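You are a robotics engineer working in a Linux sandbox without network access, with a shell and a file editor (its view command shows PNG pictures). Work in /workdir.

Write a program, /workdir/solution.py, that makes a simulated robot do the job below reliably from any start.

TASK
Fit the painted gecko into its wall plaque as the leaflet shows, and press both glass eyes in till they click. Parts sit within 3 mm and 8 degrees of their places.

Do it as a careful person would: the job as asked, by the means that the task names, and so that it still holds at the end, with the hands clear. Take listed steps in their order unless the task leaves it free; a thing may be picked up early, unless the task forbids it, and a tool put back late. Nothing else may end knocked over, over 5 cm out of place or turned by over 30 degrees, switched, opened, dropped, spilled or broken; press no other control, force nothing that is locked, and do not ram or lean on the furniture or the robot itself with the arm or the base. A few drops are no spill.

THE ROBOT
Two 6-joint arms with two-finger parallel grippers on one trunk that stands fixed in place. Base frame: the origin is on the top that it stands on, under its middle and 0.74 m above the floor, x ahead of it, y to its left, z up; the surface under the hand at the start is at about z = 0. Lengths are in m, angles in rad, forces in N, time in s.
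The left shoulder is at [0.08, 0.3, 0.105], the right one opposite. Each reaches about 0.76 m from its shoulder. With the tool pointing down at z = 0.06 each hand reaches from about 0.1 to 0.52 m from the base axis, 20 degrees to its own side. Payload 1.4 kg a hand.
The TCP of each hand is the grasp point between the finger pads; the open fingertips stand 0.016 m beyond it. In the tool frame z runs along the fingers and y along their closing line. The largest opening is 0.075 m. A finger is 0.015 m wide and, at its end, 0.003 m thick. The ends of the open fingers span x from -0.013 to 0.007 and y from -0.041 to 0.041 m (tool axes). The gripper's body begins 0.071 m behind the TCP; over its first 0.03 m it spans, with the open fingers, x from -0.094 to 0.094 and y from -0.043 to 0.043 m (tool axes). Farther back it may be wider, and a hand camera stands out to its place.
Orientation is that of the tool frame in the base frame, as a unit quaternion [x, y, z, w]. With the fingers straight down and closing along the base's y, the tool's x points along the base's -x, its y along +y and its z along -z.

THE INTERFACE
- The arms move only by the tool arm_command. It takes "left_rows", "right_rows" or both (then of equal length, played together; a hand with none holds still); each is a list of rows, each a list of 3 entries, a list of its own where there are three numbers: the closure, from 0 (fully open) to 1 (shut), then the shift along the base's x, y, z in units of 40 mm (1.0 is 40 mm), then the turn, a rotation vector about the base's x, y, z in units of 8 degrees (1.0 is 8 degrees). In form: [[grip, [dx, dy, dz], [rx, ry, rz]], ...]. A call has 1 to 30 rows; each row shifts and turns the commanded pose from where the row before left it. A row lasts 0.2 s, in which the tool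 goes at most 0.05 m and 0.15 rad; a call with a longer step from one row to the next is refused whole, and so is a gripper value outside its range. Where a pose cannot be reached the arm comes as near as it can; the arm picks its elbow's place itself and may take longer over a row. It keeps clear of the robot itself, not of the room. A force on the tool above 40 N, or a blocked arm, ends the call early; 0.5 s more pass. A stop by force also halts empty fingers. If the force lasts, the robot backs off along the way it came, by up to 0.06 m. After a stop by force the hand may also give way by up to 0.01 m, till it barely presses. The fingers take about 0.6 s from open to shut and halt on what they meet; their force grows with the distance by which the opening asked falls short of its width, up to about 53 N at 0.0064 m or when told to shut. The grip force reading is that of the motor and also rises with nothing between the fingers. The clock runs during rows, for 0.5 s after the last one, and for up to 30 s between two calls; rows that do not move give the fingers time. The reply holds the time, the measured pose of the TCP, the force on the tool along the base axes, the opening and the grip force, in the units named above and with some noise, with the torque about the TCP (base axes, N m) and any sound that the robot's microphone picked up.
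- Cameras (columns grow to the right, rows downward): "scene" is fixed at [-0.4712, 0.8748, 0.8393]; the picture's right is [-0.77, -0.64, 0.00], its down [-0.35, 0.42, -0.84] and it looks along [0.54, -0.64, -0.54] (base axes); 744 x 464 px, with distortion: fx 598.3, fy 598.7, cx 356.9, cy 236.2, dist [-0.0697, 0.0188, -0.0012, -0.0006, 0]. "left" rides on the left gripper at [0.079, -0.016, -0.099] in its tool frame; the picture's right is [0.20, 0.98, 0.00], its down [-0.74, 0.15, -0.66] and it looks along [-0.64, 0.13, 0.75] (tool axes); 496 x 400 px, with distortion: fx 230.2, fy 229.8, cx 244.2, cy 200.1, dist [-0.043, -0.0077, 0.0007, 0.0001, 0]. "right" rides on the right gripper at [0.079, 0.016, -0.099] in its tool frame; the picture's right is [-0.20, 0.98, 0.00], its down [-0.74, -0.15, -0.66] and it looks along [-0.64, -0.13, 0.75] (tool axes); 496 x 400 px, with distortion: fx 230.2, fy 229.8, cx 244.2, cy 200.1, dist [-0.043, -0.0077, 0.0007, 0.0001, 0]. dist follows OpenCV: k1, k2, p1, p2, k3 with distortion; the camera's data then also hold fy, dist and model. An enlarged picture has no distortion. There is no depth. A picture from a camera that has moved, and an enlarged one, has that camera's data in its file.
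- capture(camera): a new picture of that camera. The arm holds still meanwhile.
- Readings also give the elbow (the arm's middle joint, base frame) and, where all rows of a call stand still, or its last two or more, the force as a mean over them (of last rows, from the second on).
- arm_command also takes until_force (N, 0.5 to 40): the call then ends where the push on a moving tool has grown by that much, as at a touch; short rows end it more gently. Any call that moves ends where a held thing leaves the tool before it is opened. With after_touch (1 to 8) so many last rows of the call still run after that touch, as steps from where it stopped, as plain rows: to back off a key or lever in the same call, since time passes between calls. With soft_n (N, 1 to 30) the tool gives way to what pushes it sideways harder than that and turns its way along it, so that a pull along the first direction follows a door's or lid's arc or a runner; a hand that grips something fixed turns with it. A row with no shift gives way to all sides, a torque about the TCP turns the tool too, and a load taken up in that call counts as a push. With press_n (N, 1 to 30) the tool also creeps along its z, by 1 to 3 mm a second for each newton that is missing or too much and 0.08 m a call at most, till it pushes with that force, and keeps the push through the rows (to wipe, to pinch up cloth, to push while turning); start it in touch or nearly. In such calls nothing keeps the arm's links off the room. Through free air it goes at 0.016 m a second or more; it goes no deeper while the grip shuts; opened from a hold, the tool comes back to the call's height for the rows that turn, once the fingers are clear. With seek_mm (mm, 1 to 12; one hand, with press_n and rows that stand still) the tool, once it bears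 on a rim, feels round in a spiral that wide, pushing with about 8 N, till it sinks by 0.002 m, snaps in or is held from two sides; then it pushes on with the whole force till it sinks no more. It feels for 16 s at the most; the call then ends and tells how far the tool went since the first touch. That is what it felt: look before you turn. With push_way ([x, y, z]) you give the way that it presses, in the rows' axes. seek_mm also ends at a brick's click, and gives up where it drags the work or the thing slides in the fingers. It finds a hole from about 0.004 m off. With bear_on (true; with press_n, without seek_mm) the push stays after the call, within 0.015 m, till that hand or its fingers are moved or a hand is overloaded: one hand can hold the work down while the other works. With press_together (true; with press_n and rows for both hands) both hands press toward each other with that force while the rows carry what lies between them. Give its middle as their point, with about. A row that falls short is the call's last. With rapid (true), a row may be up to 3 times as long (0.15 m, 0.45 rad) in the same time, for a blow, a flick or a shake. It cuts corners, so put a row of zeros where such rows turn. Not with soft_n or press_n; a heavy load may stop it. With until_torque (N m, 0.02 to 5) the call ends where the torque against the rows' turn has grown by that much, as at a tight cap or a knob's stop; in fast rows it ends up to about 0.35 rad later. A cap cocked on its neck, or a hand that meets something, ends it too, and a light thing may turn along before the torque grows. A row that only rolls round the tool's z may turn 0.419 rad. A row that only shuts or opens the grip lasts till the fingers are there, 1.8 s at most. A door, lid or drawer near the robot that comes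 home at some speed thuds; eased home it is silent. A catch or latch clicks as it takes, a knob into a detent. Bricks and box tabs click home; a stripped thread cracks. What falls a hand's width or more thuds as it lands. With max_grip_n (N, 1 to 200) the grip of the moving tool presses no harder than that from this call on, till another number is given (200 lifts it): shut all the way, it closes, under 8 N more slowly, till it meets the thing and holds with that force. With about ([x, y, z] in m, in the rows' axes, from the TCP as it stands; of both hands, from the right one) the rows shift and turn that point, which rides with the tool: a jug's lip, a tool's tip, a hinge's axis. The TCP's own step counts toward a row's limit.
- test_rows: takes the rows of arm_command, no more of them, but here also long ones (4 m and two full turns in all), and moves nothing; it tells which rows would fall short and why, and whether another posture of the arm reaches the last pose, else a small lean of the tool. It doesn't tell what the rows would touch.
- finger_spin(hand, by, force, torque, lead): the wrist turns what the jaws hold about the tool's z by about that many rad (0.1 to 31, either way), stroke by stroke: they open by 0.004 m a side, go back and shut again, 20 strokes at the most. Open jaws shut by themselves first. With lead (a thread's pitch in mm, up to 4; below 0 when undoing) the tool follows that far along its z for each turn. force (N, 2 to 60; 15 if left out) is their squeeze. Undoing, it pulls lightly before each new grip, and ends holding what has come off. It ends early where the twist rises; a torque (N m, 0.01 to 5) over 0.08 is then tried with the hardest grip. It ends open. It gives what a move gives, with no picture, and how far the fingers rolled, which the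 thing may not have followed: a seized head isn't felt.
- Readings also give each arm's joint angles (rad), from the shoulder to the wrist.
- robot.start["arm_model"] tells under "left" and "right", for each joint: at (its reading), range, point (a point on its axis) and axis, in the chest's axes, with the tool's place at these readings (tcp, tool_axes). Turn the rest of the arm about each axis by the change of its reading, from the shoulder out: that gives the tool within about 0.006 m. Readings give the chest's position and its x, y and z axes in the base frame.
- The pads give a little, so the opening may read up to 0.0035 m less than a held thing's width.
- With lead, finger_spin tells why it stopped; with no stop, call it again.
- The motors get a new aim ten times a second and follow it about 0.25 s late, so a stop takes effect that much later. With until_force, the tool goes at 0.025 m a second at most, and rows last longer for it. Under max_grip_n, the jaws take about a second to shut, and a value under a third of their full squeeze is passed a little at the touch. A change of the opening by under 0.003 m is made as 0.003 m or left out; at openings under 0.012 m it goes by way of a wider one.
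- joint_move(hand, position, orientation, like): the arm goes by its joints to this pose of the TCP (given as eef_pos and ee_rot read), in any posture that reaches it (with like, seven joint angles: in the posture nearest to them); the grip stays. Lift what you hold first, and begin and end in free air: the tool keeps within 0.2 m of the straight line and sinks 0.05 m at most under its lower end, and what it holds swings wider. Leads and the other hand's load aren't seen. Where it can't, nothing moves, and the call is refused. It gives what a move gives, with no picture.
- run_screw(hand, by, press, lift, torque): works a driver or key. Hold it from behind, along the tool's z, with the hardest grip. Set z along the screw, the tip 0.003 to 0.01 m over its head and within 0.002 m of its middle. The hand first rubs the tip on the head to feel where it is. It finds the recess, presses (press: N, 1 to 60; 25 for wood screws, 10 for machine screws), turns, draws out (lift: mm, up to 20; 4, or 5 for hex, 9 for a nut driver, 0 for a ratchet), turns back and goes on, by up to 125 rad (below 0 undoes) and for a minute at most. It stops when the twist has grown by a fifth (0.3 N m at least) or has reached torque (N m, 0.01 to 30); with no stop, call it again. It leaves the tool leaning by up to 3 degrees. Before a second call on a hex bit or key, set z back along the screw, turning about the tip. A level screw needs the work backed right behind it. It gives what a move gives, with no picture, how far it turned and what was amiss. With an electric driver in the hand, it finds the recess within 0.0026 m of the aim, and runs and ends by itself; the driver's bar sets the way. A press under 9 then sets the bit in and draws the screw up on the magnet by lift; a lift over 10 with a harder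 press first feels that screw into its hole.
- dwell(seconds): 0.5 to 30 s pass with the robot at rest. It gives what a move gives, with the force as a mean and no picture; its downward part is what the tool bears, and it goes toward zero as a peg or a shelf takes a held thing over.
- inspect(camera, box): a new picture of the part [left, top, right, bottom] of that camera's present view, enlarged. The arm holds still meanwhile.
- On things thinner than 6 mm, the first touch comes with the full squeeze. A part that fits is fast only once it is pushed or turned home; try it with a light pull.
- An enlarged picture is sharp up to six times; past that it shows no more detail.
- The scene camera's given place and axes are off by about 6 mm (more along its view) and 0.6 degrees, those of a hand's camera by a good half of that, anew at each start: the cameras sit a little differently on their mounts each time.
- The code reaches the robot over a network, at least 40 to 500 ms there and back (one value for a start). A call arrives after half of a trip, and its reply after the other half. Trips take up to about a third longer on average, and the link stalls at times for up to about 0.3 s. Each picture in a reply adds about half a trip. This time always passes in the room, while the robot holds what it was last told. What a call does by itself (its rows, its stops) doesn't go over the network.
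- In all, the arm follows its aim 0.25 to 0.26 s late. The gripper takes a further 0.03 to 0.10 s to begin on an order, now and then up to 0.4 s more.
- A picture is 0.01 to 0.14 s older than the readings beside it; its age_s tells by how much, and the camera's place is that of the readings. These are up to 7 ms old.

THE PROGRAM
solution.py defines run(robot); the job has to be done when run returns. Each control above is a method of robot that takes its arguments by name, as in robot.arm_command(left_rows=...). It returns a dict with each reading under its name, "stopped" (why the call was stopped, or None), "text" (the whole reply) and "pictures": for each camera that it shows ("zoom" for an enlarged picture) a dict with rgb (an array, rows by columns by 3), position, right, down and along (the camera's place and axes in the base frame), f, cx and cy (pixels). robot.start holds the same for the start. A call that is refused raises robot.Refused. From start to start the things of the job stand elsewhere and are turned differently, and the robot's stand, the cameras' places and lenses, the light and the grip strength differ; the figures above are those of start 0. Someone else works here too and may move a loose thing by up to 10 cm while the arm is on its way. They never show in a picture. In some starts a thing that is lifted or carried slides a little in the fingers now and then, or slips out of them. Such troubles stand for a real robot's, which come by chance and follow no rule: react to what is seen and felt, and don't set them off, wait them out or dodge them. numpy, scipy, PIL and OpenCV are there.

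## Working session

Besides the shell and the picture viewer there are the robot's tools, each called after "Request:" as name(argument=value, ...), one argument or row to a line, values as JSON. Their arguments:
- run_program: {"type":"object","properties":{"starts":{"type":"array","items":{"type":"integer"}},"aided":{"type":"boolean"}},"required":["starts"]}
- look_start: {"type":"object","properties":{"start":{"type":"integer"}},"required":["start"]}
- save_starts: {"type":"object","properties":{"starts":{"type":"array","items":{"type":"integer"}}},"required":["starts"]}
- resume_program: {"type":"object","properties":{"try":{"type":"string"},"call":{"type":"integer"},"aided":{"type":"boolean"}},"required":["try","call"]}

Start 0 reads:
time_s: 0.0
left_eef_pos: [0.3979, 0.2964, 0.124]
left_ee_rot: [0.0, 1.0, -0.003, -0.004]
left_force: [-0.5, -0.3, -0.2]
left_ft_torque: [-0.02, -0.04, 0.0]
left_width: 0.075
left_finger_force: 0.1
left_joint angles: [0.007, 0.442, 0.0, 1.29, 1.419, 1.566, 0.007]
left_elbow: [0.193, 0.2991, 0.3439]
right_eef_pos: [0.3961, -0.2968, 0.1283]
right_ee_rot: [0.0, 1.0, 0.002, -0.011]
right_force: [0.0, 0.0, 0.0]
right_ft_torque: [0.01, 0.03, -0.01]
right_width: 0.075
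right_finger_force: 0.1
right_joint angles: [0.007, 0.447, 0.0, 1.267, 1.449, 1.567, 0.007]
right_elbow: [0.1941, -0.2989, 0.3432]
chest position: [-0.0002, 0.0, 0.1049]
chest axes: [[1.0, 0.0, 0.0], [0.0, 1.0, 0.0], [0.0, 0.0, 1.0]]
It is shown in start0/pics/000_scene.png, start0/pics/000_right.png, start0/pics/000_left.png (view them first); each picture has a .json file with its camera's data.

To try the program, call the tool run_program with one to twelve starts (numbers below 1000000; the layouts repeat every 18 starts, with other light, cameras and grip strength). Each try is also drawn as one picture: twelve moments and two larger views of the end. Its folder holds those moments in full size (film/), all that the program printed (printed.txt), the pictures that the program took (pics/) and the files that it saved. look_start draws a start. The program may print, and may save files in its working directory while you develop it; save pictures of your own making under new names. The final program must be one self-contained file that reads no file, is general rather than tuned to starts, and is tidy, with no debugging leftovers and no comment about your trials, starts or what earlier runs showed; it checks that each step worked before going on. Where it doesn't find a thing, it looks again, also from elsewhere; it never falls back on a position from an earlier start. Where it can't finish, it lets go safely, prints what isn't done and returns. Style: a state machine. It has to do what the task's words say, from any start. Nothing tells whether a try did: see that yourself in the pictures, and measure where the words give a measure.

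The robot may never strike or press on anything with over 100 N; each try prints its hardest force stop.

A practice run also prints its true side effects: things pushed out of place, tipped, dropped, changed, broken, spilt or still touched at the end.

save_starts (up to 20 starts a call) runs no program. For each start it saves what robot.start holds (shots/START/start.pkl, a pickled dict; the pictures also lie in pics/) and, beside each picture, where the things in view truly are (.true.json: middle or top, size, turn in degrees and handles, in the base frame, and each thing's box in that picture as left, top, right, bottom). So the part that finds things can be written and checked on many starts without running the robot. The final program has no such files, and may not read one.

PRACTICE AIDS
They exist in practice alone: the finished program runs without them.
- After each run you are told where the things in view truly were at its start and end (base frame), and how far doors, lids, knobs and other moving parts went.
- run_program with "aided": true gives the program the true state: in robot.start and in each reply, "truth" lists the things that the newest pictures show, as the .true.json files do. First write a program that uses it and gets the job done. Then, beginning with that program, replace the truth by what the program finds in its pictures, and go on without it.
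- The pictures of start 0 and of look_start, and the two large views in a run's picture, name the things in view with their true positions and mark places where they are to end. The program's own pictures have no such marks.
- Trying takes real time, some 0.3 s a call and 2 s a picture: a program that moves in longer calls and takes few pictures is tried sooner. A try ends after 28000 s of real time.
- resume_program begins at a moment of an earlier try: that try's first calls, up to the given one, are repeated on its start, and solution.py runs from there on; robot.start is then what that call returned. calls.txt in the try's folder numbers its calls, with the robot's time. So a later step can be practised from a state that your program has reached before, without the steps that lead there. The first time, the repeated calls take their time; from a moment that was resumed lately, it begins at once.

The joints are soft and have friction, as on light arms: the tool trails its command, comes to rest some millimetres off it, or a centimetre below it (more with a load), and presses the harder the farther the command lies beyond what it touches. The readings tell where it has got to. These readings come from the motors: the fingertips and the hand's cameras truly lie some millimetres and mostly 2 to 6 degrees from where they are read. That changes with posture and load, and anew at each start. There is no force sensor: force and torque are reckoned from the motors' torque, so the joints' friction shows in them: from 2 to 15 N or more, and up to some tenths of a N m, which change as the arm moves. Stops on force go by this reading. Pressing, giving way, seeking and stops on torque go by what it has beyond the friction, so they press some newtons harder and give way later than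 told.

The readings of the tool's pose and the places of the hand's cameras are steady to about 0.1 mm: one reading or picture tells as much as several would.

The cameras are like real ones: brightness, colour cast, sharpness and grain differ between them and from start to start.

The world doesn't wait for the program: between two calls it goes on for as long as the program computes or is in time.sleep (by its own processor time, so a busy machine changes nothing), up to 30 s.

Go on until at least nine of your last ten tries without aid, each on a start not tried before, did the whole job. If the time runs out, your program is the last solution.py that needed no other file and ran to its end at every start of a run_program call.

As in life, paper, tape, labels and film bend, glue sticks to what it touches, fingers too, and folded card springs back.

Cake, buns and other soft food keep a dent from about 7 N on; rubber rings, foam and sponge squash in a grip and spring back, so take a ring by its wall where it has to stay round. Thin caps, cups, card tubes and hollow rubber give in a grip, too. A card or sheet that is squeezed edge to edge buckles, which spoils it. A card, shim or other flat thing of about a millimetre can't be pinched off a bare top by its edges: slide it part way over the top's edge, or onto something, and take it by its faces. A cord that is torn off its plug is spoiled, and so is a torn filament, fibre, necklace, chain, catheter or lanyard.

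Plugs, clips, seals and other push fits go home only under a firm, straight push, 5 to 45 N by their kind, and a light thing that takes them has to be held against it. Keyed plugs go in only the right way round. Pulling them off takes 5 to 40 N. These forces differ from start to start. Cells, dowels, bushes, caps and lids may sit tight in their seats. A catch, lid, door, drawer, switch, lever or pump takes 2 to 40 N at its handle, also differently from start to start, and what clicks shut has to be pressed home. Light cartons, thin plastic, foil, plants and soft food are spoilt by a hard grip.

```bash
cd /workdir; ls -laR . | head -50; nproc; free -g; python3 -V; cat start0/pics/*.json
```

```text
.:
total 16
drwxr-xr-x  4 agent agent 4096 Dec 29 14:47 .
drwxr-xr-x 22 root  root  4096 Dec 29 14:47 ..
drwxr-xr-x  2 agent agent 4096 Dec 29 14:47 pics
drwxr-xr-x  3 agent agent 4096 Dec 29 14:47 start0

./pics:
total 8
drwxr-xr-x 2 agent agent 4096 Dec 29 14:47 .
drwxr-xr-x 4 agent agent 4096 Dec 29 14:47 ..

./start0:
total 12
drwxr-xr-x 3 agent agent 4096 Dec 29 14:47 .
drwxr-xr-x 4 agent agent 4096 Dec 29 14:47 ..
drwxr-xr-x 2 agent agent 4096 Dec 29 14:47 pics

./start0/pics:
total 1144
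drwxr-xr-x 2 agent agent   4096 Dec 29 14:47 .
drwxr-xr-x 3 agent agent   4096 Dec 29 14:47 ..
-rw-r--r-- 1 agent agent    271 Jan  1  1970 000_left.json
-rw-r--r-- 1 agent agent 299543 Jan  1  1970 000_left.png
-rw-r--r-- 1 agent agent    278 Jan  1  1970 000_right.json
-rw-r--r-- 1 agent agent 273142 Jan  1  1970 000_right.png
-rw-r--r-- 1 agent agent    279 Jan  1  1970 000_scene.json
-rw-r--r-- 1 agent agent 569574 Jan  1  1970 000_scene.png
2
               total        used        free      shared  buff/cache   available
Mem:               3           0           3           0           0           3
Swap:              0           0           0
Python 3.13.15
{"position": [0.32, 0.28, 0.2244], "right": [-0.202, 0.9794, -0.0028], "down": [0.7447, 0.1554, 0.649], "along": [0.6361, 0.1291, -0.7608], "f": 230.2, "cx": 244.2, "cy": 200.1, "fy": 229.8, "dist": [-0.043, -0.0077, 0.0007, 0.0001, 0], "model": "radial", "age_s": 0.044}{"position": [0.3185, -0.2801, 0.2294], "right": [0.203, 0.9792, -0.0007], "down": [0.7522, -0.1554, 0.6404], "along": [0.6269, -0.1305, -0.7681], "f": 230.2, "cx": 244.2, "cy": 200.1, "fy": 229.8, "dist": [-0.043, -0.0077, 0.0007, 0.0001, 0], "model": "radial", "age_s": 0.041}{"position": [-0.4712, 0.8748, 0.8393], "right": [-0.7667, -0.6421, 0.0], "down": [-0.3494, 0.4172, -0.839], "along": [0.5387, -0.6432, -0.5442], "f": 598.3, "cx": 356.9, "cy": 236.2, "fy": 598.7, "dist": [-0.0697, 0.0188, -0.0012, -0.0006, 0], "model": "radial", "age_s": 0.042}
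```

View /workdir/start0/pics/000_scene.png

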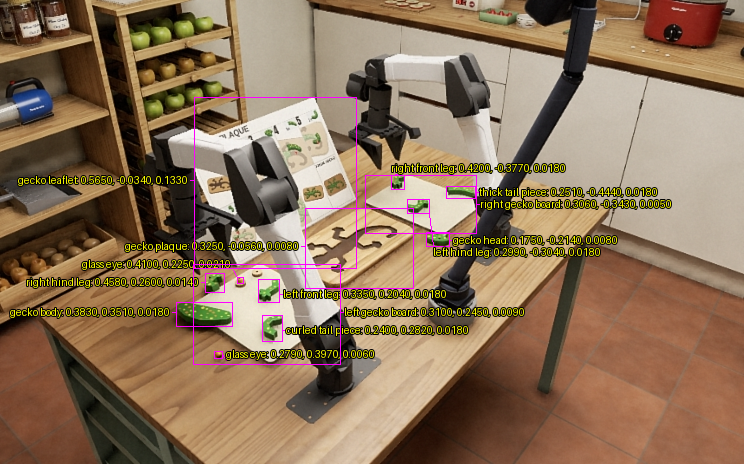

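View /workdir/start0/pics/000_right.png

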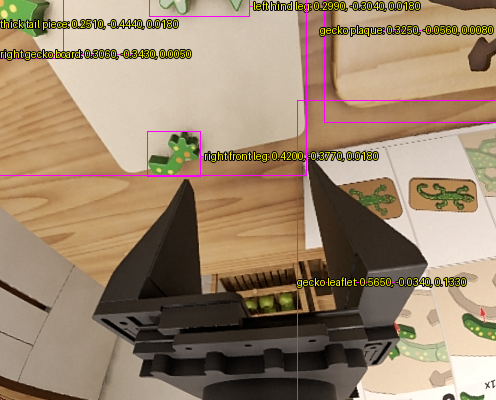

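View /workdir/start0/pics/000_left.png

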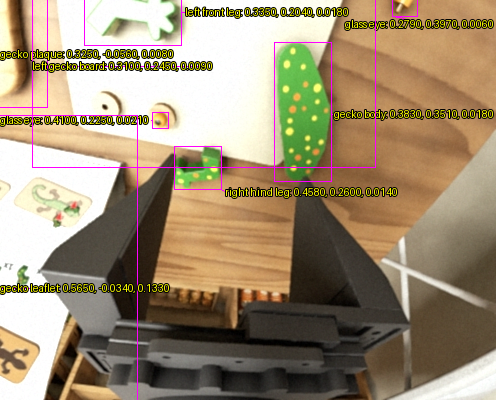

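Request:
save_starts(
  starts=[0,1,2,3,4,5,6,7,8,9,10,11,12,13,14,15,16,17],
)

```text
shots/0: start.pkl, pics/000_scene.true.json, pics/000_right.true.json, pics/000_left.true.json
shots/1: start.pkl, pics/000_scene.true.json, pics/000_right.true.json, pics/000_left.true.json
shots/2: start.pkl, pics/000_scene.true.json, pics/000_right.true.json, pics/000_left.true.json
shots/3: start.pkl, pics/000_scene.true.json, pics/000_right.true.json, pics/000_left.true.json
shots/4: start.pkl, pics/000_scene.true.json, pics/000_right.true.json, pics/000_left.true.json
shots/5: start.pkl, pics/000_scene.true.json, pics/000_right.true.json, pics/000_left.true.json
shots/6: start.pkl, pics/000_scene.true.json, pics/000_right.true.json, pics/000_left.true.json
shots/7: start.pkl, pics/000_scene.true.json, pics/000_right.true.json, pics/000_left.true.json
shots/8: start.pkl, pics/000_scene.true.json, pics/000_right.true.json, pics/000_left.true.json
shots/9: start.pkl, pics/000_scene.true.json, pics/000_right.true.json, pics/000_left.true.json
shots/10: start.pkl, pics/000_scene.true.json, pics/000_right.true.json, pics/000_left.true.json
shots/11: start.pkl, pics/000_scene.true.json, pics/000_right.true.json, pics/000_left.true.json
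shots/12: start.pkl, pics/000_scene.true.json, pics/000_right.true.json, pics/000_left.true.json
shots/13: start.pkl, pics/000_scene.true.json, pics/000_right.true.json, pics/000_left.true.json
shots/14: start.pkl, pics/000_scene.true.json, pics/000_right.true.json, pics/000_left.true.json
shots/15: start.pkl, pics/000_scene.true.json, pics/000_right.true.json, pics/000_left.true.json
shots/16: start.pkl, pics/000_scene.true.json, pics/000_right.true.json, pics/000_left.true.json
shots/17: start.pkl, pics/000_scene.true.json, pics/000_right.true.json, pics/000_left.true.json
```

```bash
cd /workdir; ls shots/0 shots/0/pics; cat shots/0/pics/000_scene.true.json; echo; python3 -c "
import pickle
d=pickle.load(open('shots/0/start.pkl','rb'))
for k,v in d.items():
    if k=='pictures':
        for c,p in v.items(): print(c,{a:(b.shape if a=='rgb' else b) for a,b in p.items()})
    else: print(k,':',v)
"; pip list 2>/dev/null
```

```text
shots/0:
pics
start.pkl

shots/0/pics:
000_left.json
000_left.png
000_left.true.json
000_right.json
000_right.png
000_right.true.json
000_scene.json
000_scene.png
000_scene.true.json
{"time_s": 0.0, "things": [{"name": "gecko plaque", "centre": [0.325, -0.056, 0.008], "size": [0.31, 0.188, 0.016], "yaw": -91.0, "tilt": 0, "foot_top_z": [0.0, 0.016], "box": [305, 208, 413, 288]}, {"name": "gecko body", "centre": [0.383, 0.351, 0.018], "size": [0.124, 0.045, 0.016], "yaw": -159.0, "tilt": 0, "foot_top_z": [0.01, 0.026], "box": [176, 302, 232, 326]}, {"name": "gecko head", "centre": [0.175, -0.214, 0.008], "size": [0.057, 0.041, 0.016], "yaw": -130.0, "tilt": 0, "foot_top_z": [0.0, 0.016], "box": [426, 232, 449, 246]}, {"name": "thick tail piece", "centre": [0.251, -0.444, 0.018], "size": [0.08, 0.039, 0.016], "yaw": -141.0, "tilt": 0, "foot_top_z":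 [0.01, 0.026], "box": [446, 186, 475, 198]}, {"name": "curled tail piece", "centre": [0.24, 0.282, 0.018], "size": [0.047, 0.056, 0.016], "yaw": 66.0, "tilt": 0, "foot_top_z": [0.01, 0.026], "box": [262, 315, 282, 341]}, {"name": "right front leg", "centre": [0.42, -0.377, 0.018], "size": [0.044, 0.056, 0.016], "yaw": -9.0, "tilt": 0, "foot_top_z": [0.01, 0.026], "box": [391, 175, 404, 189]}, {"name": "left front leg", "centre": [0.335, 0.204, 0.018], "size": [0.06, 0.047, 0.016], "yaw": -105.0, "tilt": 0, "foot_top_z": [0.01, 0.026], "box": [258, 279, 279, 302]}, {"name": "right hind leg", "centre": [0.458, 0.26, 0.014], "size": [0.052, 0.055, 0.016], "yaw": -96.0, "tilt": 14, "foot_top_z": [-0.001, 0.029], "box": [205, 273, 224, 292]}, {"name": "left hind leg", "centre": [0.299, -0.304, 0.018], "size": [0.054, 0.056, 0.016], "yaw": -60.0, "tilt": 0, "foot_top_z": [0.01, 0.026], "box": [407, 199, 429, 213]}, {"name": "glass eye", "centre": [0.41, 0.225, 0.021], "size": [0.012, 0.012, 0.017], "yaw": -90.0, "tilt": 0, "foot_top_z": [0.012, 0.029], "box": [237, 277, 243, 283]}, {"name": "glass eye", "centre": [0.279, 0.397, 0.006], "size": [0.012, 0.012, 0.017], "yaw": -8.0, "tilt": 88, "foot_top_z": [0.0, 0.013], "box": [214, 351, 222, 358]}, {"name": "left gecko board", "centre": [0.31, 0.245, 0.009], "size": [0.21, 0.26, 0.018], "yaw": -90.0, "tilt": 0, "foot_top_z": [0.0, 0.018], "box": [193, 264, 340, 364]}, {"name": "right gecko board", "centre": [0.306, -0.343, 0.005], "size": [0.21, 0.26, 0.01], "yaw": -90.0, "tilt": 0, "foot_top_z": [0.0, 0.01], "box": [365, 175, 476, 233]}, {"name": "gecko leaflet", "centre": [0.565, -0.034, 0.133], "size": [0.42, 0.193, 0.265], "yaw": -91.0, "tilt": 0, "foot_top_z": [0.0, 0.265], "box": [194, 97, 356, 268]}]}
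stopped : None
text : time_s: 0.0
left_eef_pos: [0.3979, 0.2964, 0.124]
left_ee_rot: [0.0, 1.0, -0.003, -0.004]
left_force: [-0.5, -0.3, -0.2]
left_ft_torque: [-0.02, -0.04, 0.0]
left_width: 0.075
left_finger_force: 0.1
left_joint angles: [0.007, 0.442, 0.0, 1.29, 1.419, 1.566, 0.007]
left_elbow: [0.193, 0.2991, 0.3439]
right_eef_pos: [0.3961, -0.2968, 0.1283]
right_ee_rot: [0.0, 1.0, 0.002, -0.011]
right_force: [0.0, 0.0, 0.0]
right_ft_torque: [0.01, 0.03, -0.01]
right_width: 0.075
right_finger_force: 0.1
right_joint angles: [0.007, 0.447, 0.0, 1.267, 1.449, 1.567, 0.007]
right_elbow: [0.1941, -0.2989, 0.3432]
chest position: [-0.0002, 0.0, 0.1049]
chest axes: [[1.0, 0.0, 0.0], [0.0, 1.0, 0.0], [0.0, 0.0, 1.0]]
time_s : 0.0
left_eef_pos : [0.3979, 0.2964, 0.124]
left_ee_rot : [0.0, 1.0, -0.003, -0.004]
left_force : [-0.5, -0.3, -0.2]
left_ft_torque : [-0.02, -0.04, 0.0]
left_width : 0.075
left_finger_force : 0.1
left_joint angles : [0.007, 0.442, 0.0, 1.29, 1.419, 1.566, 0.007]
left_elbow : [0.193, 0.2991, 0.3439]
right_eef_pos : [0.3961, -0.2968, 0.1283]
right_ee_rot : [0.0, 1.0, 0.002, -0.011]
right_force : [0.0, 0.0, 0.0]
right_ft_torque : [0.01, 0.03, -0.01]
right_width : 0.075
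right_finger_force : 0.1
right_joint angles : [0.007, 0.447, 0.0, 1.267, 1.449, 1.567, 0.007]
right_elbow : [0.1941, -0.2989, 0.3432]
chest position : [-0.0002, 0.0, 0.1049]
chest axes : [[1.0, 0.0, 0.0], [0.0, 1.0, 0.0], [0.0, 0.0, 1.0]]
scene {'position': array([-0.4712,  0.8748,  0.8393]), 'right': array([-0.7667, -0.6421,  0.    ]), 'down': array([-0.3494,  0.4172, -0.839 ]), 'along': array([ 0.5387, -0.6432, -0.5442]), 'f': 598.3, 'cx': 356.9, 'cy': 236.2, 'fy': 598.7, 'dist': array([-0.0697,  0.0188, -0.0012, -0.0006,  0.    ]), 'model': 'radial', 'age_s': 0.042, 'rgb': (464, 744, 3)}
right {'position': array([ 0.3185, -0.2801,  0.2294]), 'right': array([ 2.030e-01,  9.792e-01, -7.000e-04]), 'down': array([ 0.7522, -0.1554,  0.6404]), 'along': array([ 0.6269, -0.1305, -0.7681]), 'f': 230.2, 'cx': 244.2, 'cy': 200.1, 'fy': 229.8, 'dist': array([-0.043 , -0.0077,  0.0007,  0.0001,  0.    ]), 'model': 'radial', 'age_s': 0.041, 'rgb': (400, 496, 3)}
left {'position': array([0.32  , 0.28  , 0.2244]), 'right': array([-0.202 ,  0.9794, -0.0028]), 'down': array([0.7447, 0.1554, 0.649 ]), 'along': array([ 0.6361,  0.1291, -0.7608]), 'f': 230.2, 'cx': 244.2, 'cy': 200.1, 'fy': 229.8, 'dist': array([-0.043 , -0.0077,  0.0007,  0.0001,  0.    ]), 'model': 'radial', 'age_s': 0.044, 'rgb': (400, 496, 3)}
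arm_model : {'left': {'at': [0.00681, 0.44157, 0.0, 1.28962, 1.41965, 1.56521, 0.00611], 'range': [[-2.58309, 3.01942], [-1.53589, 2.05949], [0.0, 0.0], [0.03491, 3.05433], [-1.53589, 1.53589], [0.03491, 3.10669], [-2.05949, 2.05949]], 'point': [[0.06, 0.3, -0.0409], [0.08, 0.2998, 0.0], [0.08, 0.2998, 0.0], [0.1928, 0.2991, 0.2387], [0.4442, 0.2973, 0.2588], [0.4831, 0.2971, 0.1845], [0.4432, 0.2972, 0.1496]], 'axis': [[0.0, 0.0, -1.0], [0.0068, 1.0, 0.0], [0.0, 0.0, 0.0], [0.0068, 1.0, 0.0], [0.0068, 1.0, 0.0], [0.9999, -0.0068, -0.0091], [0.0092, 0.0055, 0.9999]], 'slides': [False, False, False, False, False, False, False], 'tcp': [0.398, 0.2965, 0.019], 'tool_axes': [[-1.0, 0.0007, 0.0092], [0.0006, 1.0, -0.0055], [-0.0092, -0.0055, -0.9999]]}, 'right': {'at': [0.0075, 0.4468, 0.0, 1.26693, 1.44862, 1.56783, 0.00698], 'range': [[-2.58309, 3.01942], [-1.53589, 2.05949], [0.0, 0.0], [0.03491, 3.05433], [-1.53589, 1.53589], [0.03491, 3.10669], [-2.05949, 2.05949]], 'point': [[0.06, -0.3, -0.0409], [0.08, -0.2998, 0.0], [0.08, -0.2998, 0.0], [0.1941, -0.299, 0.2381], [0.4451, -0.2971, 0.2626], [0.483, -0.2969, 0.1878], [0.4428, -0.297, 0.1533]], 'axis': [[0.0, 0.0, 1.0], [-0.0074, 1.0, 0.0], [0.0, 0.0, 0.0], [-0.0074, 1.0, 0.0], [-0.0074, 1.0, 0.0], [-0.9998, -0.0074, 0.0208], [-0.0208, 0.0029, -0.9998]], 'slides': [False, False, False, False, False, False, False], 'tcp': [0.3961, -0.2967, 0.0233], 'tool_axes': [[-0.9998, -0.0004, 0.0208], [-0.0003, 1.0, 0.0029], [-0.0208, 0.0029, -0.9998]]}}
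```

```bash
cd /workdir; python3 -c "
import json
for s in range(18):
    d=json.load(open(f'shots/{s}/pics/000_scene.true.json'))
    print('---',s)
    for t in d['things']: print('  %-18s'%t['name'],t['centre'],t['size'],t['yaw'],t['tilt'],t['foot_top_z'], {k:v for k,v in t.items() if k not in ('name','centre','size','yaw','tilt','foot_top_z','box')} or '')
"; python3 -c "
import numpy,scipy,cv2,PIL;print(numpy.__version__,scipy.__version__,cv2.__version__,PIL.__version__)"; which gcc g++ cc; python3 -c "import matplotlib"; python3 -c "import sklearn"; python3 -c "import torch"
```

```text
--- 0
  gecko plaque       [0.325, -0.056, 0.008] [0.31, 0.188, 0.016] -91.0 0 [0.0, 0.016] 
  gecko body         [0.383, 0.351, 0.018] [0.124, 0.045, 0.016] -159.0 0 [0.01, 0.026] 
  gecko head         [0.175, -0.214, 0.008] [0.057, 0.041, 0.016] -130.0 0 [0.0, 0.016] 
  thick tail piece   [0.251, -0.444, 0.018] [0.08, 0.039, 0.016] -141.0 0 [0.01, 0.026] 
  curled tail piece  [0.24, 0.282, 0.018] [0.047, 0.056, 0.016] 66.0 0 [0.01, 0.026] 
  right front leg    [0.42, -0.377, 0.018] [0.044, 0.056, 0.016] -9.0 0 [0.01, 0.026] 
  left front leg     [0.335, 0.204, 0.018] [0.06, 0.047, 0.016] -105.0 0 [0.01, 0.026] 
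  right hind leg     [0.458, 0.26, 0.014] [0.052, 0.055, 0.016] -96.0 14 [-0.001, 0.029] 
  left hind leg      [0.299, -0.304, 0.018] [0.054, 0.056, 0.016] -60.0 0 [0.01, 0.026] 
  glass eye          [0.41, 0.225, 0.021] [0.012, 0.012, 0.017] -90.0 0 [0.012, 0.029] 
  glass eye          [0.279, 0.397, 0.006] [0.012, 0.012, 0.017] -8.0 88 [0.0, 0.013] 
  left gecko board   [0.31, 0.245, 0.009] [0.21, 0.26, 0.018] -90.0 0 [0.0, 0.018] 
  right gecko board  [0.306, -0.343, 0.005] [0.21, 0.26, 0.01] -90.0 0 [0.0, 0.01] 
  gecko leaflet      [0.565, -0.034, 0.133] [0.42, 0.193, 0.265] -91.0 0 [0.0, 0.265] 
--- 1
  gecko plaque       [0.32, 0.0, 0.008] [0.31, 0.188, 0.016] -90.0 0 [0.0, 0.016] 
  gecko body         [0.305, 0.388, 0.018] [0.124, 0.045, 0.016] 85.0 0 [0.01, 0.026] 
  gecko head         [0.175, -0.194, 0.016] [0.057, 0.041, 0.016] -43.0 17 [0.0, 0.032] 
  thick tail piece   [0.174, -0.418, 0.008] [0.08, 0.039, 0.016] -8.0 0 [0.0, 0.016] 
  curled tail piece  [0.162, 0.198, 0.014] [0.047, 0.056, 0.016] 155.0 14 [-0.002, 0.029] 
  right front leg    [0.358, -0.377, 0.018] [0.044, 0.056, 0.016] -157.0 0 [0.01, 0.026] 
  left front leg     [0.335, 0.254, 0.018] [0.06, 0.047, 0.016] -105.0 0 [0.01, 0.026] 
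  right hind leg     [0.2, 0.305, 0.018] [0.052, 0.055, 0.016] -136.0 0 [0.01, 0.026] 
  left hind leg      [0.303, -0.256, 0.018] [0.054, 0.056, 0.016] -60.0 0 [0.01, 0.026] 
  glass eye          [0.41, 0.275, 0.021] [0.012, 0.012, 0.017] -90.0 0 [0.012, 0.029] 
  glass eye          [0.189, 0.43, 0.006] [0.012, 0.012, 0.017] -39.0 88 [0.0, 0.013] 
  left gecko board   [0.31, 0.295, 0.009] [0.21, 0.26, 0.018] -90.0 0 [0.0, 0.018] 
  right gecko board  [0.31, -0.295, 0.005] [0.21, 0.26, 0.01] -90.0 0 [0.0, 0.01] 
  gecko leaflet      [0.572, -0.023, 0.133] [0.42, 0.193, 0.265] -91.0 0 [0.0, 0.265] 
--- 2
  gecko plaque       [0.379, -0.045, 0.008] [0.31, 0.188, 0.016] -92.0 0 [0.0, 0.016] 
  gecko body         [0.266, 0.23, 0.018] [0.124, 0.045, 0.016] -143.0 0 [0.01, 0.026] 
  gecko head         [0.45, -0.364, 0.018] [0.057, 0.041, 0.016] 112.0 0 [0.01, 0.026] 
  thick tail piece   [0.333, -0.434, 0.018] [0.08, 0.039, 0.016] 106.0 0 [0.01, 0.026] 
  curled tail piece  [0.285, 0.375, 0.008] [0.047, 0.056, 0.016] 158.0 0 [0.0, 0.016] 
  right front leg    [0.532, -0.343, 0.008] [0.044, 0.056, 0.016] -159.0 0 [0.0, 0.016] 
  left front leg     [0.385, 0.204, 0.018] [0.06, 0.047, 0.016] -105.0 0 [0.01, 0.026] 
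  right hind leg     [0.528, 0.298, 0.008] [0.052, 0.055, 0.016] 32.0 0 [0.0, 0.016] 
  left hind leg      [0.353, -0.306, 0.018] [0.054, 0.056, 0.016] -60.0 0 [0.01, 0.026] 
  glass eye          [0.46, 0.225, 0.021] [0.012, 0.012, 0.017] -90.0 0 [0.012, 0.029] 
  glass eye          [0.515, 0.455, 0.006] [0.012, 0.012, 0.017] -99.0 88 [0.0, 0.013] 
  left gecko board   [0.36, 0.245, 0.009] [0.21, 0.26, 0.018] -90.0 0 [0.0, 0.018] 
  right gecko board  [0.36, -0.345, 0.005] [0.21, 0.26, 0.01] -90.0 0 [0.0, 0.01] 
  gecko leaflet      [0.623, -0.022, 0.133] [0.42, 0.193, 0.265] -92.0 0 [0.0, 0.265] 
--- 3
  gecko plaque       [0.375, -0.057, 0.008] [0.31, 0.188, 0.016] -89.0 0 [0.0, 0.016] 
  gecko body         [0.493, 0.282, 0.018] [0.124, 0.045, 0.016] 176.0 9 [0.0, 0.036] 
  gecko head         [0.516, -0.452, 0.008] [0.057, 0.041, 0.016] 65.0 0 [0.0, 0.016] 
  thick tail piece   [0.235, -0.404, 0.018] [0.08, 0.039, 0.016] -122.0 0 [0.01, 0.026] 
  curled tail piece  [0.244, 0.293, 0.018] [0.047, 0.056, 0.016] 4.0 0 [0.01, 0.026] 
  right front leg    [0.198, -0.313, 0.008] [0.044, 0.056, 0.016] -59.0 0 [0.0, 0.016] 
  left front leg     [0.385, 0.204, 0.018] [0.06, 0.047, 0.016] -105.0 0 [0.01, 0.026] 
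  right hind leg     [0.253, 0.388, 0.008] [0.052, 0.055, 0.016] -51.0 0 [0.0, 0.016] 
  left hind leg      [0.353, -0.306, 0.018] [0.054, 0.056, 0.016] -60.0 0 [0.01, 0.026] 
  glass eye          [0.46, 0.225, 0.021] [0.012, 0.012, 0.017] -90.0 0 [0.012, 0.029] 
  glass eye          [0.304, 0.184, 0.016] [0.012, 0.012, 0.017] 64.0 88 [0.008, 0.024] 
  left gecko board   [0.36, 0.245, 0.009] [0.21, 0.26, 0.018] -90.0 0 [0.0, 0.018] 
  right gecko board  [0.36, -0.345, 0.005] [0.21, 0.26, 0.01] -90.0 0 [0.0, 0.01] 
  gecko leaflet      [0.633, -0.039, 0.133] [0.42, 0.193, 0.265] -90.0 0 [0.0, 0.265] 
--- 4
  gecko plaque       [0.37, 0.0, 0.008] [0.31, 0.188, 0.016] -90.0 0 [0.0, 0.016] 
  gecko body         [0.356, 0.396, 0.018] [0.124, 0.045, 0.016] 98.0 0 [0.01, 0.026] 
  gecko head         [0.189, -0.352, 0.008] [0.057, 0.041, 0.016] -135.0 0 [0.0, 0.016] 
  thick tail piece   [0.449, -0.202, 0.018] [0.08, 0.039, 0.016] -3.0 0 [0.01, 0.026] 
  curled tail piece  [0.304, 0.263, 0.018] [0.047, 0.056, 0.016] 101.0 0 [0.01, 0.026] 
  right front leg    [0.352, -0.369, 0.018] [0.044, 0.056, 0.016] -164.0 0 [0.01, 0.026] 
  left front leg     [0.385, 0.254, 0.018] [0.06, 0.047, 0.016] -105.0 0 [0.01, 0.026] 
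  right hind leg     [0.274, 0.394, 0.018] [0.052, 0.055, 0.016] -91.0 0 [0.01, 0.026] 
  left hind leg      [0.353, -0.256, 0.018] [0.054, 0.056, 0.016] -60.0 0 [0.01, 0.026] 
  glass eye          [0.46, 0.275, 0.021] [0.012, 0.012, 0.017] -90.0 0 [0.012, 0.029] 
  glass eye          [0.442, 0.17, 0.006] [0.012, 0.012, 0.017] -31.0 88 [0.0, 0.013] 
  right gecko board  [0.36, -0.295, 0.005] [0.21, 0.26, 0.01] -90.0 0 [0.0, 0.01] 
  left gecko board   [0.36, 0.295, 0.009] [0.21, 0.26, 0.018] -90.0 0 [0.0, 0.018] 
  gecko leaflet      [0.614, 0.014, 0.133] [0.42, 0.193, 0.265] -93.0 0 [0.0, 0.265] 
--- 5
  gecko plaque       [0.302, 0.012, 0.008] [0.31, 0.188, 0.016] -94.0 0 [0.0, 0.016] 
  gecko body         [0.384, 0.425, 0.015] [0.124, 0.045, 0.016] -82.0 7 [0.0, 0.031] 
  gecko head         [0.408, -0.271, 0.018] [0.057, 0.041, 0.016] -111.0 0 [0.01, 0.026] 
  thick tail piece   [0.233, -0.407, 0.017] [0.08, 0.039, 0.016] 92.0 13 [0.0, 0.033] 
  curled tail piece  [0.158, 0.222, 0.014] [0.047, 0.056, 0.016] -75.0 13 [-0.001, 0.028] 
  right front leg    [0.307, -0.4, 0.018] [0.044, 0.056, 0.016] 106.0 0 [0.01, 0.026] 
  left front leg     [0.335, 0.254, 0.018] [0.06, 0.047, 0.016] -105.0 0 [0.01, 0.026] 
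  right hind leg     [0.173, 0.386, 0.015] [0.052, 0.055, 0.016] 56.0 21 [-0.005, 0.036] 
  left hind leg      [0.303, -0.256, 0.018] [0.054, 0.056, 0.016] -60.0 0 [0.01, 0.026] 
  glass eye          [0.41, 0.275, 0.021] [0.012, 0.012, 0.017] -90.0 0 [0.012, 0.029] 
  glass eye          [0.441, -0.024, 0.006] [0.012, 0.012, 0.017] 109.0 88 [0.0, 0.013] 
  left gecko board   [0.31, 0.295, 0.009] [0.21, 0.26, 0.018] -90.0 0 [0.0, 0.018] 
  right gecko board  [0.31, -0.295, 0.005] [0.21, 0.26, 0.01] -90.0 0 [0.0, 0.01] 
  gecko leaflet      [0.567, 0.035, 0.133] [0.42, 0.193, 0.265] -91.0 0 [0.0, 0.265] 
--- 6
  gecko plaque       [0.355, 0.042, 0.008] [0.31, 0.188, 0.016] -96.0 0 [0.0, 0.016] 
  gecko body         [0.187, 0.193, 0.008] [0.124, 0.045, 0.016] 84.0 0 [0.0, 0.016] 
  gecko head         [0.384, -0.392, 0.008] [0.057, 0.041, 0.016] 95.0 0 [0.0, 0.016] 
  thick tail piece   [0.241, -0.309, 0.018] [0.08, 0.039, 0.016] 135.0 0 [0.01, 0.026] 
  curled tail piece  [0.272, 0.342, 0.018] [0.047, 0.056, 0.016] 3.0 0 [0.01, 0.026] 
  right front leg    [0.465, -0.38, 0.008] [0.044, 0.056, 0.016] -55.0 0 [0.0, 0.016] 
  left front leg     [0.385, 0.304, 0.018] [0.06, 0.047, 0.016] -105.0 0 [0.01, 0.026] 
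  right hind leg     [0.368, 0.471, 0.013] [0.052, 0.055, 0.016] 156.0 12 [0.0, 0.027] 
  left hind leg      [0.353, -0.206, 0.018] [0.054, 0.056, 0.016] -60.0 0 [0.01, 0.026] 
  glass eye          [0.46, 0.325, 0.021] [0.012, 0.012, 0.017] -90.0 0 [0.012, 0.029] 
  glass eye          [0.277, 0.442, 0.016] [0.012, 0.012, 0.017] -13.0 88 [0.008, 0.024] 
  left gecko board   [0.36, 0.345, 0.009] [0.21, 0.26, 0.018] -90.0 0 [0.0, 0.018] 
  right gecko board  [0.36, -0.245, 0.005] [0.21, 0.26, 0.01] -90.0 0 [0.0, 0.01] 
  gecko leaflet      [0.616, 0.054, 0.133] [0.42, 0.193, 0.265] -90.0 0 [0.0, 0.265] 
--- 7
  gecko plaque       [0.378, 0.05, 0.008] [0.31, 0.188, 0.016] -88.0 0 [0.0, 0.016] 
  gecko body         [0.432, 0.435, 0.018] [0.124, 0.045, 0.016] -138.0 0 [0.01, 0.026] 
  gecko head         [0.515, -0.339, 0.008] [0.057, 0.041, 0.016] -51.0 0 [0.0, 0.016] 
  thick tail piece   [0.203, -0.185, 0.012] [0.08, 0.039, 0.016] 131.0 14 [-0.005, 0.03] 
  curled tail piece  [0.22, 0.151, 0.008] [0.047, 0.056, 0.016] 20.0 0 [0.0, 0.016] 
  right front leg    [0.351, -0.338, 0.018] [0.044, 0.056, 0.016] -26.0 0 [0.01, 0.026] 
  left front leg     [0.385, 0.304, 0.018] [0.06, 0.047, 0.016] -105.0 0 [0.01, 0.026] 
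  right hind leg     [0.522, 0.31, 0.008] [0.052, 0.055, 0.016] 125.0 0 [0.0, 0.016] 
  left hind leg      [0.353, -0.206, 0.018] [0.054, 0.056, 0.016] -60.0 0 [0.01, 0.026] 
  glass eye          [0.46, 0.325, 0.021] [0.012, 0.012, 0.017] -90.0 0 [0.012, 0.029] 
  glass eye          [0.278, 0.493, 0.006] [0.012, 0.012, 0.017] -150.0 88 [0.0, 0.013] 
  left gecko board   [0.36, 0.345, 0.009] [0.21, 0.26, 0.018] -90.0 0 [0.0, 0.018] 
  right gecko board  [0.36, -0.245, 0.005] [0.21, 0.26, 0.01] -90.0 0 [0.0, 0.01] 
  gecko leaflet      [0.626, 0.035, 0.133] [0.42, 0.193, 0.265] -87.0 0 [0.0, 0.265] 
--- 8
  gecko plaque       [0.351, 0.058, 0.008] [0.31, 0.188, 0.016] -90.0 0 [0.0, 0.016] 
  gecko body         [0.466, 0.415, 0.018] [0.124, 0.045, 0.016] -16.0 0 [0.01, 0.026] 
  gecko head         [0.44, -0.151, 0.018] [0.057, 0.041, 0.016] -44.0 0 [0.01, 0.026] 
  thick tail piece   [0.211, -0.153, 0.015] [0.08, 0.039, 0.016] 64.0 90 [-0.014, 0.045] 
  curled tail piece  [0.241, 0.488, 0.008] [0.047, 0.056, 0.016] -22.0 0 [0.0, 0.016] 
  right front leg    [0.445, -0.328, 0.018] [0.044, 0.056, 0.016] -52.0 0 [0.01, 0.026] 
  left front leg     [0.385, 0.304, 0.018] [0.06, 0.047, 0.016] -105.0 0 [0.01, 0.026] 
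  right hind leg     [0.19, 0.234, 0.008] [0.052, 0.055, 0.016] 11.0 0 [0.0, 0.016] 
  left hind leg      [0.353, -0.206, 0.018] [0.054, 0.056, 0.016] -60.0 0 [0.01, 0.026] 
  glass eye          [0.46, 0.325, 0.021] [0.012, 0.012, 0.017] -90.0 0 [0.012, 0.029] 
  glass eye          [0.348, 0.133, 0.016] [0.012, 0.012, 0.017] 4.0 88 [0.01, 0.023] 
  left gecko board   [0.36, 0.345, 0.009] [0.21, 0.26, 0.018] -90.0 0 [0.0, 0.018] 
  right gecko board  [0.36, -0.245, 0.005] [0.21, 0.26, 0.01] -90.0 0 [0.0, 0.01] 
  gecko leaflet      [0.61, 0.043, 0.133] [0.42, 0.193, 0.265] -91.0 0 [0.0, 0.265] 
--- 9
  gecko plaque       [0.329, -0.064, 0.008] [0.31, 0.188, 0.016] -88.0 0 [0.0, 0.016] 
  gecko body         [0.461, 0.309, 0.013] [0.124, 0.045, 0.016] -87.0 16 [-0.001, 0.028] 
  gecko head         [0.468, -0.394, 0.012] [0.057, 0.041, 0.016] -150.0 13 [-0.003, 0.027] 
  thick tail piece   [0.178, -0.206, 0.008] [0.08, 0.039, 0.016] 82.0 0 [0.0, 0.016] 
  curled tail piece  [0.322, 0.384, 0.008] [0.047, 0.056, 0.016] 37.0 0 [0.0, 0.016] 
  right front leg    [0.392, -0.487, 0.008] [0.044, 0.056, 0.016] 63.0 0 [0.0, 0.016] 
  left front leg     [0.335, 0.204, 0.018] [0.06, 0.047, 0.016] -105.0 0 [0.01, 0.026] 
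  right hind leg     [0.146, 0.141, 0.008] [0.052, 0.055, 0.016] 88.0 0 [0.0, 0.016] 
  left hind leg      [0.303, -0.306, 0.018] [0.054, 0.056, 0.016] -60.0 0 [0.01, 0.026] 
  glass eye          [0.41, 0.225, 0.021] [0.012, 0.012, 0.017] -90.0 0 [0.012, 0.029] 
  glass eye          [0.454, 0.1, 0.006] [0.012, 0.012, 0.017] -77.0 88 [0.0, 0.013] 
  left gecko board   [0.31, 0.245, 0.009] [0.21, 0.26, 0.018] -90.0 0 [0.0, 0.018] 
  right gecko board  [0.31, -0.345, 0.005] [0.21, 0.26, 0.01] -90.0 0 [0.0, 0.01] 
  gecko leaflet      [0.564, -0.063, 0.133] [0.42, 0.193, 0.265] -89.0 0 [0.0, 0.265] 
--- 10
  gecko plaque       [0.378, 0.103, 0.008] [0.31, 0.188, 0.016] -87.0 0 [0.0, 0.016] 
  gecko body         [0.326, 0.518, 0.015] [0.124, 0.045, 0.016] 129.0 9 [-0.003, 0.033] 
  gecko head         [0.489, -0.258, 0.018] [0.057, 0.041, 0.016] -154.0 0 [0.01, 0.026] 
  thick tail piece   [0.231, -0.243, 0.018] [0.08, 0.039, 0.016] -124.0 0 [0.01, 0.026] 
  curled tail piece  [0.305, 0.339, 0.018] [0.047, 0.056, 0.016] -76.0 0 [0.01, 0.026] 
  right front leg    [0.222, -0.116, 0.016] [0.044, 0.056, 0.016] -116.0 16 [-0.001, 0.033] 
  left front leg     [0.385, 0.354, 0.018] [0.06, 0.047, 0.016] -105.0 0 [0.01, 0.026] 
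  right hind leg     [0.191, 0.226, 0.008] [0.052, 0.055, 0.016] 78.0 0 [0.0, 0.016] 
  left hind leg      [0.353, -0.156, 0.018] [0.054, 0.056, 0.016] -60.0 0 [0.01, 0.026] 
  left gecko board   [0.36, 0.395, 0.009] [0.21, 0.26, 0.018] -90.0 0 [0.0, 0.018] 
  right gecko board  [0.36, -0.195, 0.005] [0.21, 0.26, 0.01] -90.0 0 [0.0, 0.01] 
  gecko leaflet      [0.627, 0.128, 0.133] [0.42, 0.193, 0.265] -89.0 0 [0.0, 0.265] 
--- 11
  gecko plaque       [0.377, 0.042, 0.008] [0.31, 0.188, 0.016] -92.0 0 [0.0, 0.016] 
  gecko body         [0.443, 0.434, 0.018] [0.124, 0.045, 0.016] -45.0 0 [0.01, 0.026] 
  gecko head         [0.244, -0.269, 0.018] [0.057, 0.041, 0.016] 93.0 0 [0.01, 0.026] 
  thick tail piece   [0.251, -0.343, 0.018] [0.08, 0.039, 0.016] 5.0 0 [0.01, 0.026] 
  curled tail piece  [0.553, 0.349, 0.008] [0.047, 0.056, 0.016] -26.0 0 [0.0, 0.016] 
  right front leg    [0.511, -0.274, 0.013] [0.044, 0.056, 0.016] -72.0 12 [-0.001, 0.027] 
  left front leg     [0.385, 0.304, 0.018] [0.06, 0.047, 0.016] -105.0 0 [0.01, 0.026] 
  right hind leg     [0.262, 0.431, 0.018] [0.052, 0.055, 0.016] -63.0 0 [0.01, 0.026] 
  left hind leg      [0.353, -0.206, 0.018] [0.054, 0.056, 0.016] -60.0 0 [0.01, 0.026] 
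  glass eye          [0.46, 0.325, 0.021] [0.012, 0.012, 0.017] -90.0 0 [0.012, 0.029] 
  glass eye          [0.481, 0.584, 0.006] [0.012, 0.012, 0.017] -43.0 88 [0.0, 0.013] 
  left gecko board   [0.36, 0.345, 0.009] [0.21, 0.26, 0.018] -90.0 0 [0.0, 0.018] 
  right gecko board  [0.36, -0.245, 0.005] [0.21, 0.26, 0.01] -90.0 0 [0.0, 0.01] 
  gecko leaflet      [0.637, 0.043, 0.133] [0.42, 0.193, 0.265] -90.0 0 [0.0, 0.265] 
--- 12
  gecko plaque       [0.375, 0.037, 0.008] [0.31, 0.188, 0.016] -89.0 0 [0.0, 0.016] 
  gecko body         [0.409, 0.44, 0.018] [0.124, 0.045, 0.016] -16.0 0 [0.01, 0.026] 
  gecko head         [0.197, -0.089, 0.008] [0.057, 0.041, 0.016] 71.0 0 [0.0, 0.016] 
  thick tail piece   [0.242, -0.188, 0.018] [0.08, 0.039, 0.016] -63.0 0 [0.01, 0.026] 
  curled tail piece  [0.222, 0.13, 0.008] [0.047, 0.056, 0.016] 115.0 0 [0.0, 0.016] 
  right front leg    [0.455, -0.391, 0.008] [0.044, 0.056, 0.016] 14.0 0 [0.0, 0.016] 
  left front leg     [0.355, 0.302, 0.018] [0.06, 0.047, 0.016] -112.0 0 [0.01, 0.026] 
  right hind leg     [0.256, 0.48, 0.014] [0.052, 0.055, 0.016] -145.0 12 [-0.001, 0.03] 
  left hind leg      [0.353, -0.206, 0.018] [0.054, 0.056, 0.016] -60.0 0 [0.01, 0.026] 
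  glass eye          [0.432, 0.314, 0.021] [0.012, 0.012, 0.017] -97.0 0 [0.012, 0.029] 
  glass eye          [0.276, 0.312, 0.016] [0.012, 0.012, 0.017] 86.0 88 [0.01, 0.023] 
  right gecko board  [0.36, -0.245, 0.005] [0.21, 0.26, 0.01] -90.0 0 [0.0, 0.01] 
  left gecko board   [0.335, 0.345, 0.009] [0.21, 0.26, 0.018] -97.0 0 [0.0, 0.018] 
  gecko leaflet      [0.625, 0.04, 0.133] [0.42, 0.193, 0.265] -88.0 0 [0.0, 0.265] 
--- 13
  gecko plaque       [0.379, 0.053, 0.008] [0.31, 0.188, 0.016] -90.0 0 [0.0, 0.016] 
  gecko body         [0.326, 0.499, 0.008] [0.124, 0.045, 0.016] -178.0 0 [0.0, 0.016] 
  gecko head         [0.238, -0.201, 0.018] [0.057, 0.041, 0.016] 6.0 0 [0.01, 0.026] 
  thick tail piece   [0.339, -0.318, 0.018] [0.08, 0.039, 0.016] -33.0 0 [0.01, 0.026] 
  curled tail piece  [0.202, 0.149, 0.008] [0.047, 0.056, 0.016] -136.0 0 [0.0, 0.016] 
  right front leg    [0.219, -0.121, 0.008] [0.044, 0.056, 0.016] -117.0 0 [0.0, 0.016] 
  left front leg     [0.379, 0.301, 0.018] [0.06, 0.047, 0.016] -107.0 0 [0.01, 0.026] 
  right hind leg     [0.381, 0.387, 0.018] [0.052, 0.055, 0.016] -173.0 0 [0.01, 0.026] 
  left hind leg      [0.353, -0.206, 0.018] [0.054, 0.056, 0.016] -60.0 0 [0.01, 0.026] 
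  glass eye          [0.455, 0.319, 0.021] [0.012, 0.012, 0.017] -92.0 0 [0.012, 0.029] 
  glass eye          [0.616, 0.409, 0.006] [0.012, 0.012, 0.017] 177.0 88 [0.0, 0.013] 
  right gecko board  [0.36, -0.245, 0.005] [0.21, 0.26, 0.01] -90.0 0 [0.0, 0.01] 
  left gecko board   [0.356, 0.343, 0.009] [0.21, 0.26, 0.018] -92.0 0 [0.0, 0.018] 
  gecko leaflet      [0.621, 0.031, 0.133] [0.42, 0.193, 0.265] -92.0 0 [0.0, 0.265] 
--- 14
  gecko plaque       [0.364, 0.063, 0.008] [0.31, 0.188, 0.016] -92.0 0 [0.0, 0.016] 
  gecko body         [0.386, 0.428, 0.018] [0.124, 0.045, 0.016] -32.0 0 [0.01, 0.026] 
  gecko head         [0.193, -0.112, 0.008] [0.057, 0.041, 0.016] -114.0 0 [0.0, 0.016] 
  thick tail piece   [0.305, -0.342, 0.018] [0.08, 0.039, 0.016] -7.0 0 [0.01, 0.026] 
  curled tail piece  [0.206, 0.465, 0.008] [0.047, 0.056, 0.016] -66.0 0 [0.0, 0.016] 
  right front leg    [0.492, -0.35, 0.014] [0.044, 0.056, 0.016] -175.0 13 [-0.002, 0.029] 
  left front leg     [0.385, 0.304, 0.018] [0.06, 0.047, 0.016] -105.0 0 [0.01, 0.026] 
  right hind leg     [0.197, 0.291, 0.008] [0.052, 0.055, 0.016] -36.0 0 [0.0, 0.016] 
  left hind leg      [0.339, -0.206, 0.018] [0.054, 0.056, 0.016] -59.0 0 [0.01, 0.026] 
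  glass eye          [0.46, 0.325, 0.021] [0.012, 0.012, 0.017] -90.0 0 [0.012, 0.029] 
  glass eye          [0.174, 0.403, 0.006] [0.012, 0.012, 0.017] -93.0 88 [0.0, 0.013] 
  left gecko board   [0.36, 0.345, 0.009] [0.21, 0.26, 0.018] -90.0 0 [0.0, 0.018] 
  right gecko board  [0.347, -0.245, 0.005] [0.21, 0.26, 0.01] -89.0 0 [0.0, 0.01] 
  gecko leaflet      [0.619, 0.035, 0.133] [0.42, 0.193, 0.265] -90.0 0 [0.0, 0.265] 
--- 15
  gecko plaque       [0.373, -0.046, 0.008] [0.31, 0.188, 0.016] -87.0 0 [0.0, 0.016] 
  gecko body         [0.383, 0.36, 0.017] [0.124, 0.045, 0.016] 106.0 9 [-0.001, 0.035] 
  gecko head         [0.224, -0.423, 0.018] [0.057, 0.041, 0.016] 129.0 0 [0.01, 0.026] 
  thick tail piece   [0.205, -0.15, 0.008] [0.08, 0.039, 0.016] 5.0 0 [0.0, 0.016] 
  curled tail piece  [0.182, 0.128, 0.008] [0.047, 0.056, 0.016] -9.0 0 [0.0, 0.016] 
  right front leg    [0.429, -0.284, 0.018] [0.044, 0.056, 0.016] 39.0 0 [0.01, 0.026] 
  left front leg     [0.385, 0.204, 0.018] [0.06, 0.047, 0.016] -105.0 0 [0.01, 0.026] 
  right hind leg     [0.507, 0.295, 0.015] [0.052, 0.055, 0.016] 138.0 12 [-0.001, 0.03] 
  left hind leg      [0.34, -0.301, 0.018] [0.054, 0.056, 0.016] -64.0 0 [0.01, 0.026] 
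  glass eye          [0.46, 0.225, 0.021] [0.012, 0.012, 0.017] -90.0 0 [0.012, 0.029] 
  glass eye          [0.318, 0.334, 0.016] [0.012, 0.012, 0.017] 4.0 88 [0.008, 0.024] 
  left gecko board   [0.36, 0.245, 0.009] [0.21, 0.26, 0.018] -90.0 0 [0.0, 0.018] 
  right gecko board  [0.345, -0.341, 0.005] [0.21, 0.26, 0.01] -94.0 0 [0.0, 0.01] 
  gecko leaflet      [0.618, -0.044, 0.133] [0.42, 0.193, 0.265] -94.0 0 [0.0, 0.265] 
--- 16
  gecko plaque       [0.327, -0.005, 0.008] [0.31, 0.188, 0.016] -88.0 0 [0.0, 0.016] 
  gecko body         [0.46, 0.364, 0.014] [0.124, 0.045, 0.016] 65.0 13 [-0.005, 0.032] 
  gecko head         [0.149, -0.129, 0.008] [0.057, 0.041, 0.016] 41.0 0 [0.0, 0.016] 
  thick tail piece   [0.173, -0.312, 0.015] [0.08, 0.039, 0.016] 102.0 35 [-0.008, 0.038] 
  curled tail piece  [0.186, 0.145, 0.008] [0.047, 0.056, 0.016] -1.0 0 [0.0, 0.016] 
  right front leg    [0.416, -0.227, 0.018] [0.044, 0.056, 0.016] 108.0 0 [0.01, 0.026] 
  left front leg     [0.335, 0.254, 0.018] [0.06, 0.047, 0.016] -105.0 0 [0.01, 0.026] 
  right hind leg     [0.286, 0.385, 0.018] [0.052, 0.055, 0.016] -20.0 0 [0.01, 0.026] 
  left hind leg      [0.303, -0.256, 0.018] [0.054, 0.056, 0.016] -60.0 0 [0.01, 0.026] 
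  glass eye          [0.41, 0.275, 0.021] [0.012, 0.012, 0.017] -90.0 0 [0.012, 0.029] 
  glass eye          [0.281, 0.231, 0.016] [0.012, 0.012, 0.017] 26.0 88 [0.008, 0.024] 
  left gecko board   [0.31, 0.295, 0.009] [0.21, 0.26, 0.018] -90.0 0 [0.0, 0.018] 
  right gecko board  [0.31, -0.295, 0.005] [0.21, 0.26, 0.01] -90.0 0 [0.0, 0.01] 
  gecko leaflet      [0.569, 0.027, 0.133] [0.42, 0.193, 0.265] -92.0 0 [0.0, 0.265] 
--- 17
  gecko plaque       [0.32, 0.05, 0.008] [0.31, 0.188, 0.016] -90.0 0 [0.0, 0.016] 
  gecko body         [0.5, 0.336, 0.008] [0.124, 0.045, 0.016] 131.0 0 [0.0, 0.016] 
  gecko head         [0.476, -0.316, 0.008] [0.057, 0.041, 0.016] 46.0 0 [0.0, 0.016] 
  thick tail piece   [0.132, 0.009, 0.008] [0.08, 0.039, 0.016] 106.0 0 [0.0, 0.016] 
  curled tail piece  [0.151, 0.215, 0.008] [0.047, 0.056, 0.016] -72.0 0 [0.0, 0.016] 
  right front leg    [0.395, -0.353, 0.017] [0.044, 0.056, 0.016] -79.0 28 [-0.002, 0.037] 
  left front leg     [0.335, 0.304, 0.018] [0.06, 0.047, 0.016] -105.0 0 [0.01, 0.026] 
  right hind leg     [0.351, 0.42, 0.018] [0.052, 0.055, 0.016] 48.0 0 [0.01, 0.026] 
  left hind leg      [0.303, -0.206, 0.018] [0.054, 0.056, 0.016] -60.0 0 [0.01, 0.026] 
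  glass eye          [0.41, 0.325, 0.021] [0.012, 0.012, 0.017] -90.0 0 [0.012, 0.029] 
  left gecko board   [0.31, 0.345, 0.009] [0.21, 0.26, 0.018] -90.0 0 [0.0, 0.018] 
  right gecko board  [0.31, -0.245, 0.005] [0.21, 0.26, 0.01] -90.0 0 [0.0, 0.01] 
  gecko leaflet      [0.566, 0.044, 0.133] [0.42, 0.193, 0.265] -89.0 0 [0.0, 0.265] 
  right herb greenhouse board [0.45, -0.37, -0.289] [0.25, 0.3, 0.022] -90.0 0 [-0.3, -0.278] 
2.3.5 1.16.1 4.12.0 12.3.0which: no gcc in (/usr/local/sbin:/usr/local/bin:/usr/sbin:/usr/bin:/sbin:/bin)
which: no g++ in (/usr/local/sbin:/usr/local/bin:/usr/sbin:/usr/bin:/sbin:/bin)
which: no cc in (/usr/local/sbin:/usr/local/bin:/usr/sbin:/usr/bin:/sbin:/bin)
Traceback (most recent call last):
  File "<string>", line 1, in <module>
    import matplotlib
ModuleNotFoundError: No module named 'matplotlib'
Traceback (most recent call last):
  File "<string>", line 1, in <module>
    import sklearn
ModuleNotFoundError: No module named 'sklearn'
Traceback (most recent call last):
  File "<string>", line 1, in <module>
    import torch
ModuleNotFoundError: No module named 'torch'
```

```bash
cd /workdir; mkdir -p v; python3 -c "
from PIL import Image
import numpy as np
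for g in range(3):
    ims=[Image.open(f'shots/{s}/pics/000_scene.png').crop((120,70,540,400)).resize((672,528),Image.LANCZOS) for s in range(g*6,g*6+6)]
    W=Image.new('RGB',(672*3,528*2))
    for i,im in enumerate(ims): W.paste(im,(672*(i%3),528*(i//3)))
    W.save(f'v/m{g}.png')
"
```

```text
(no output)
```

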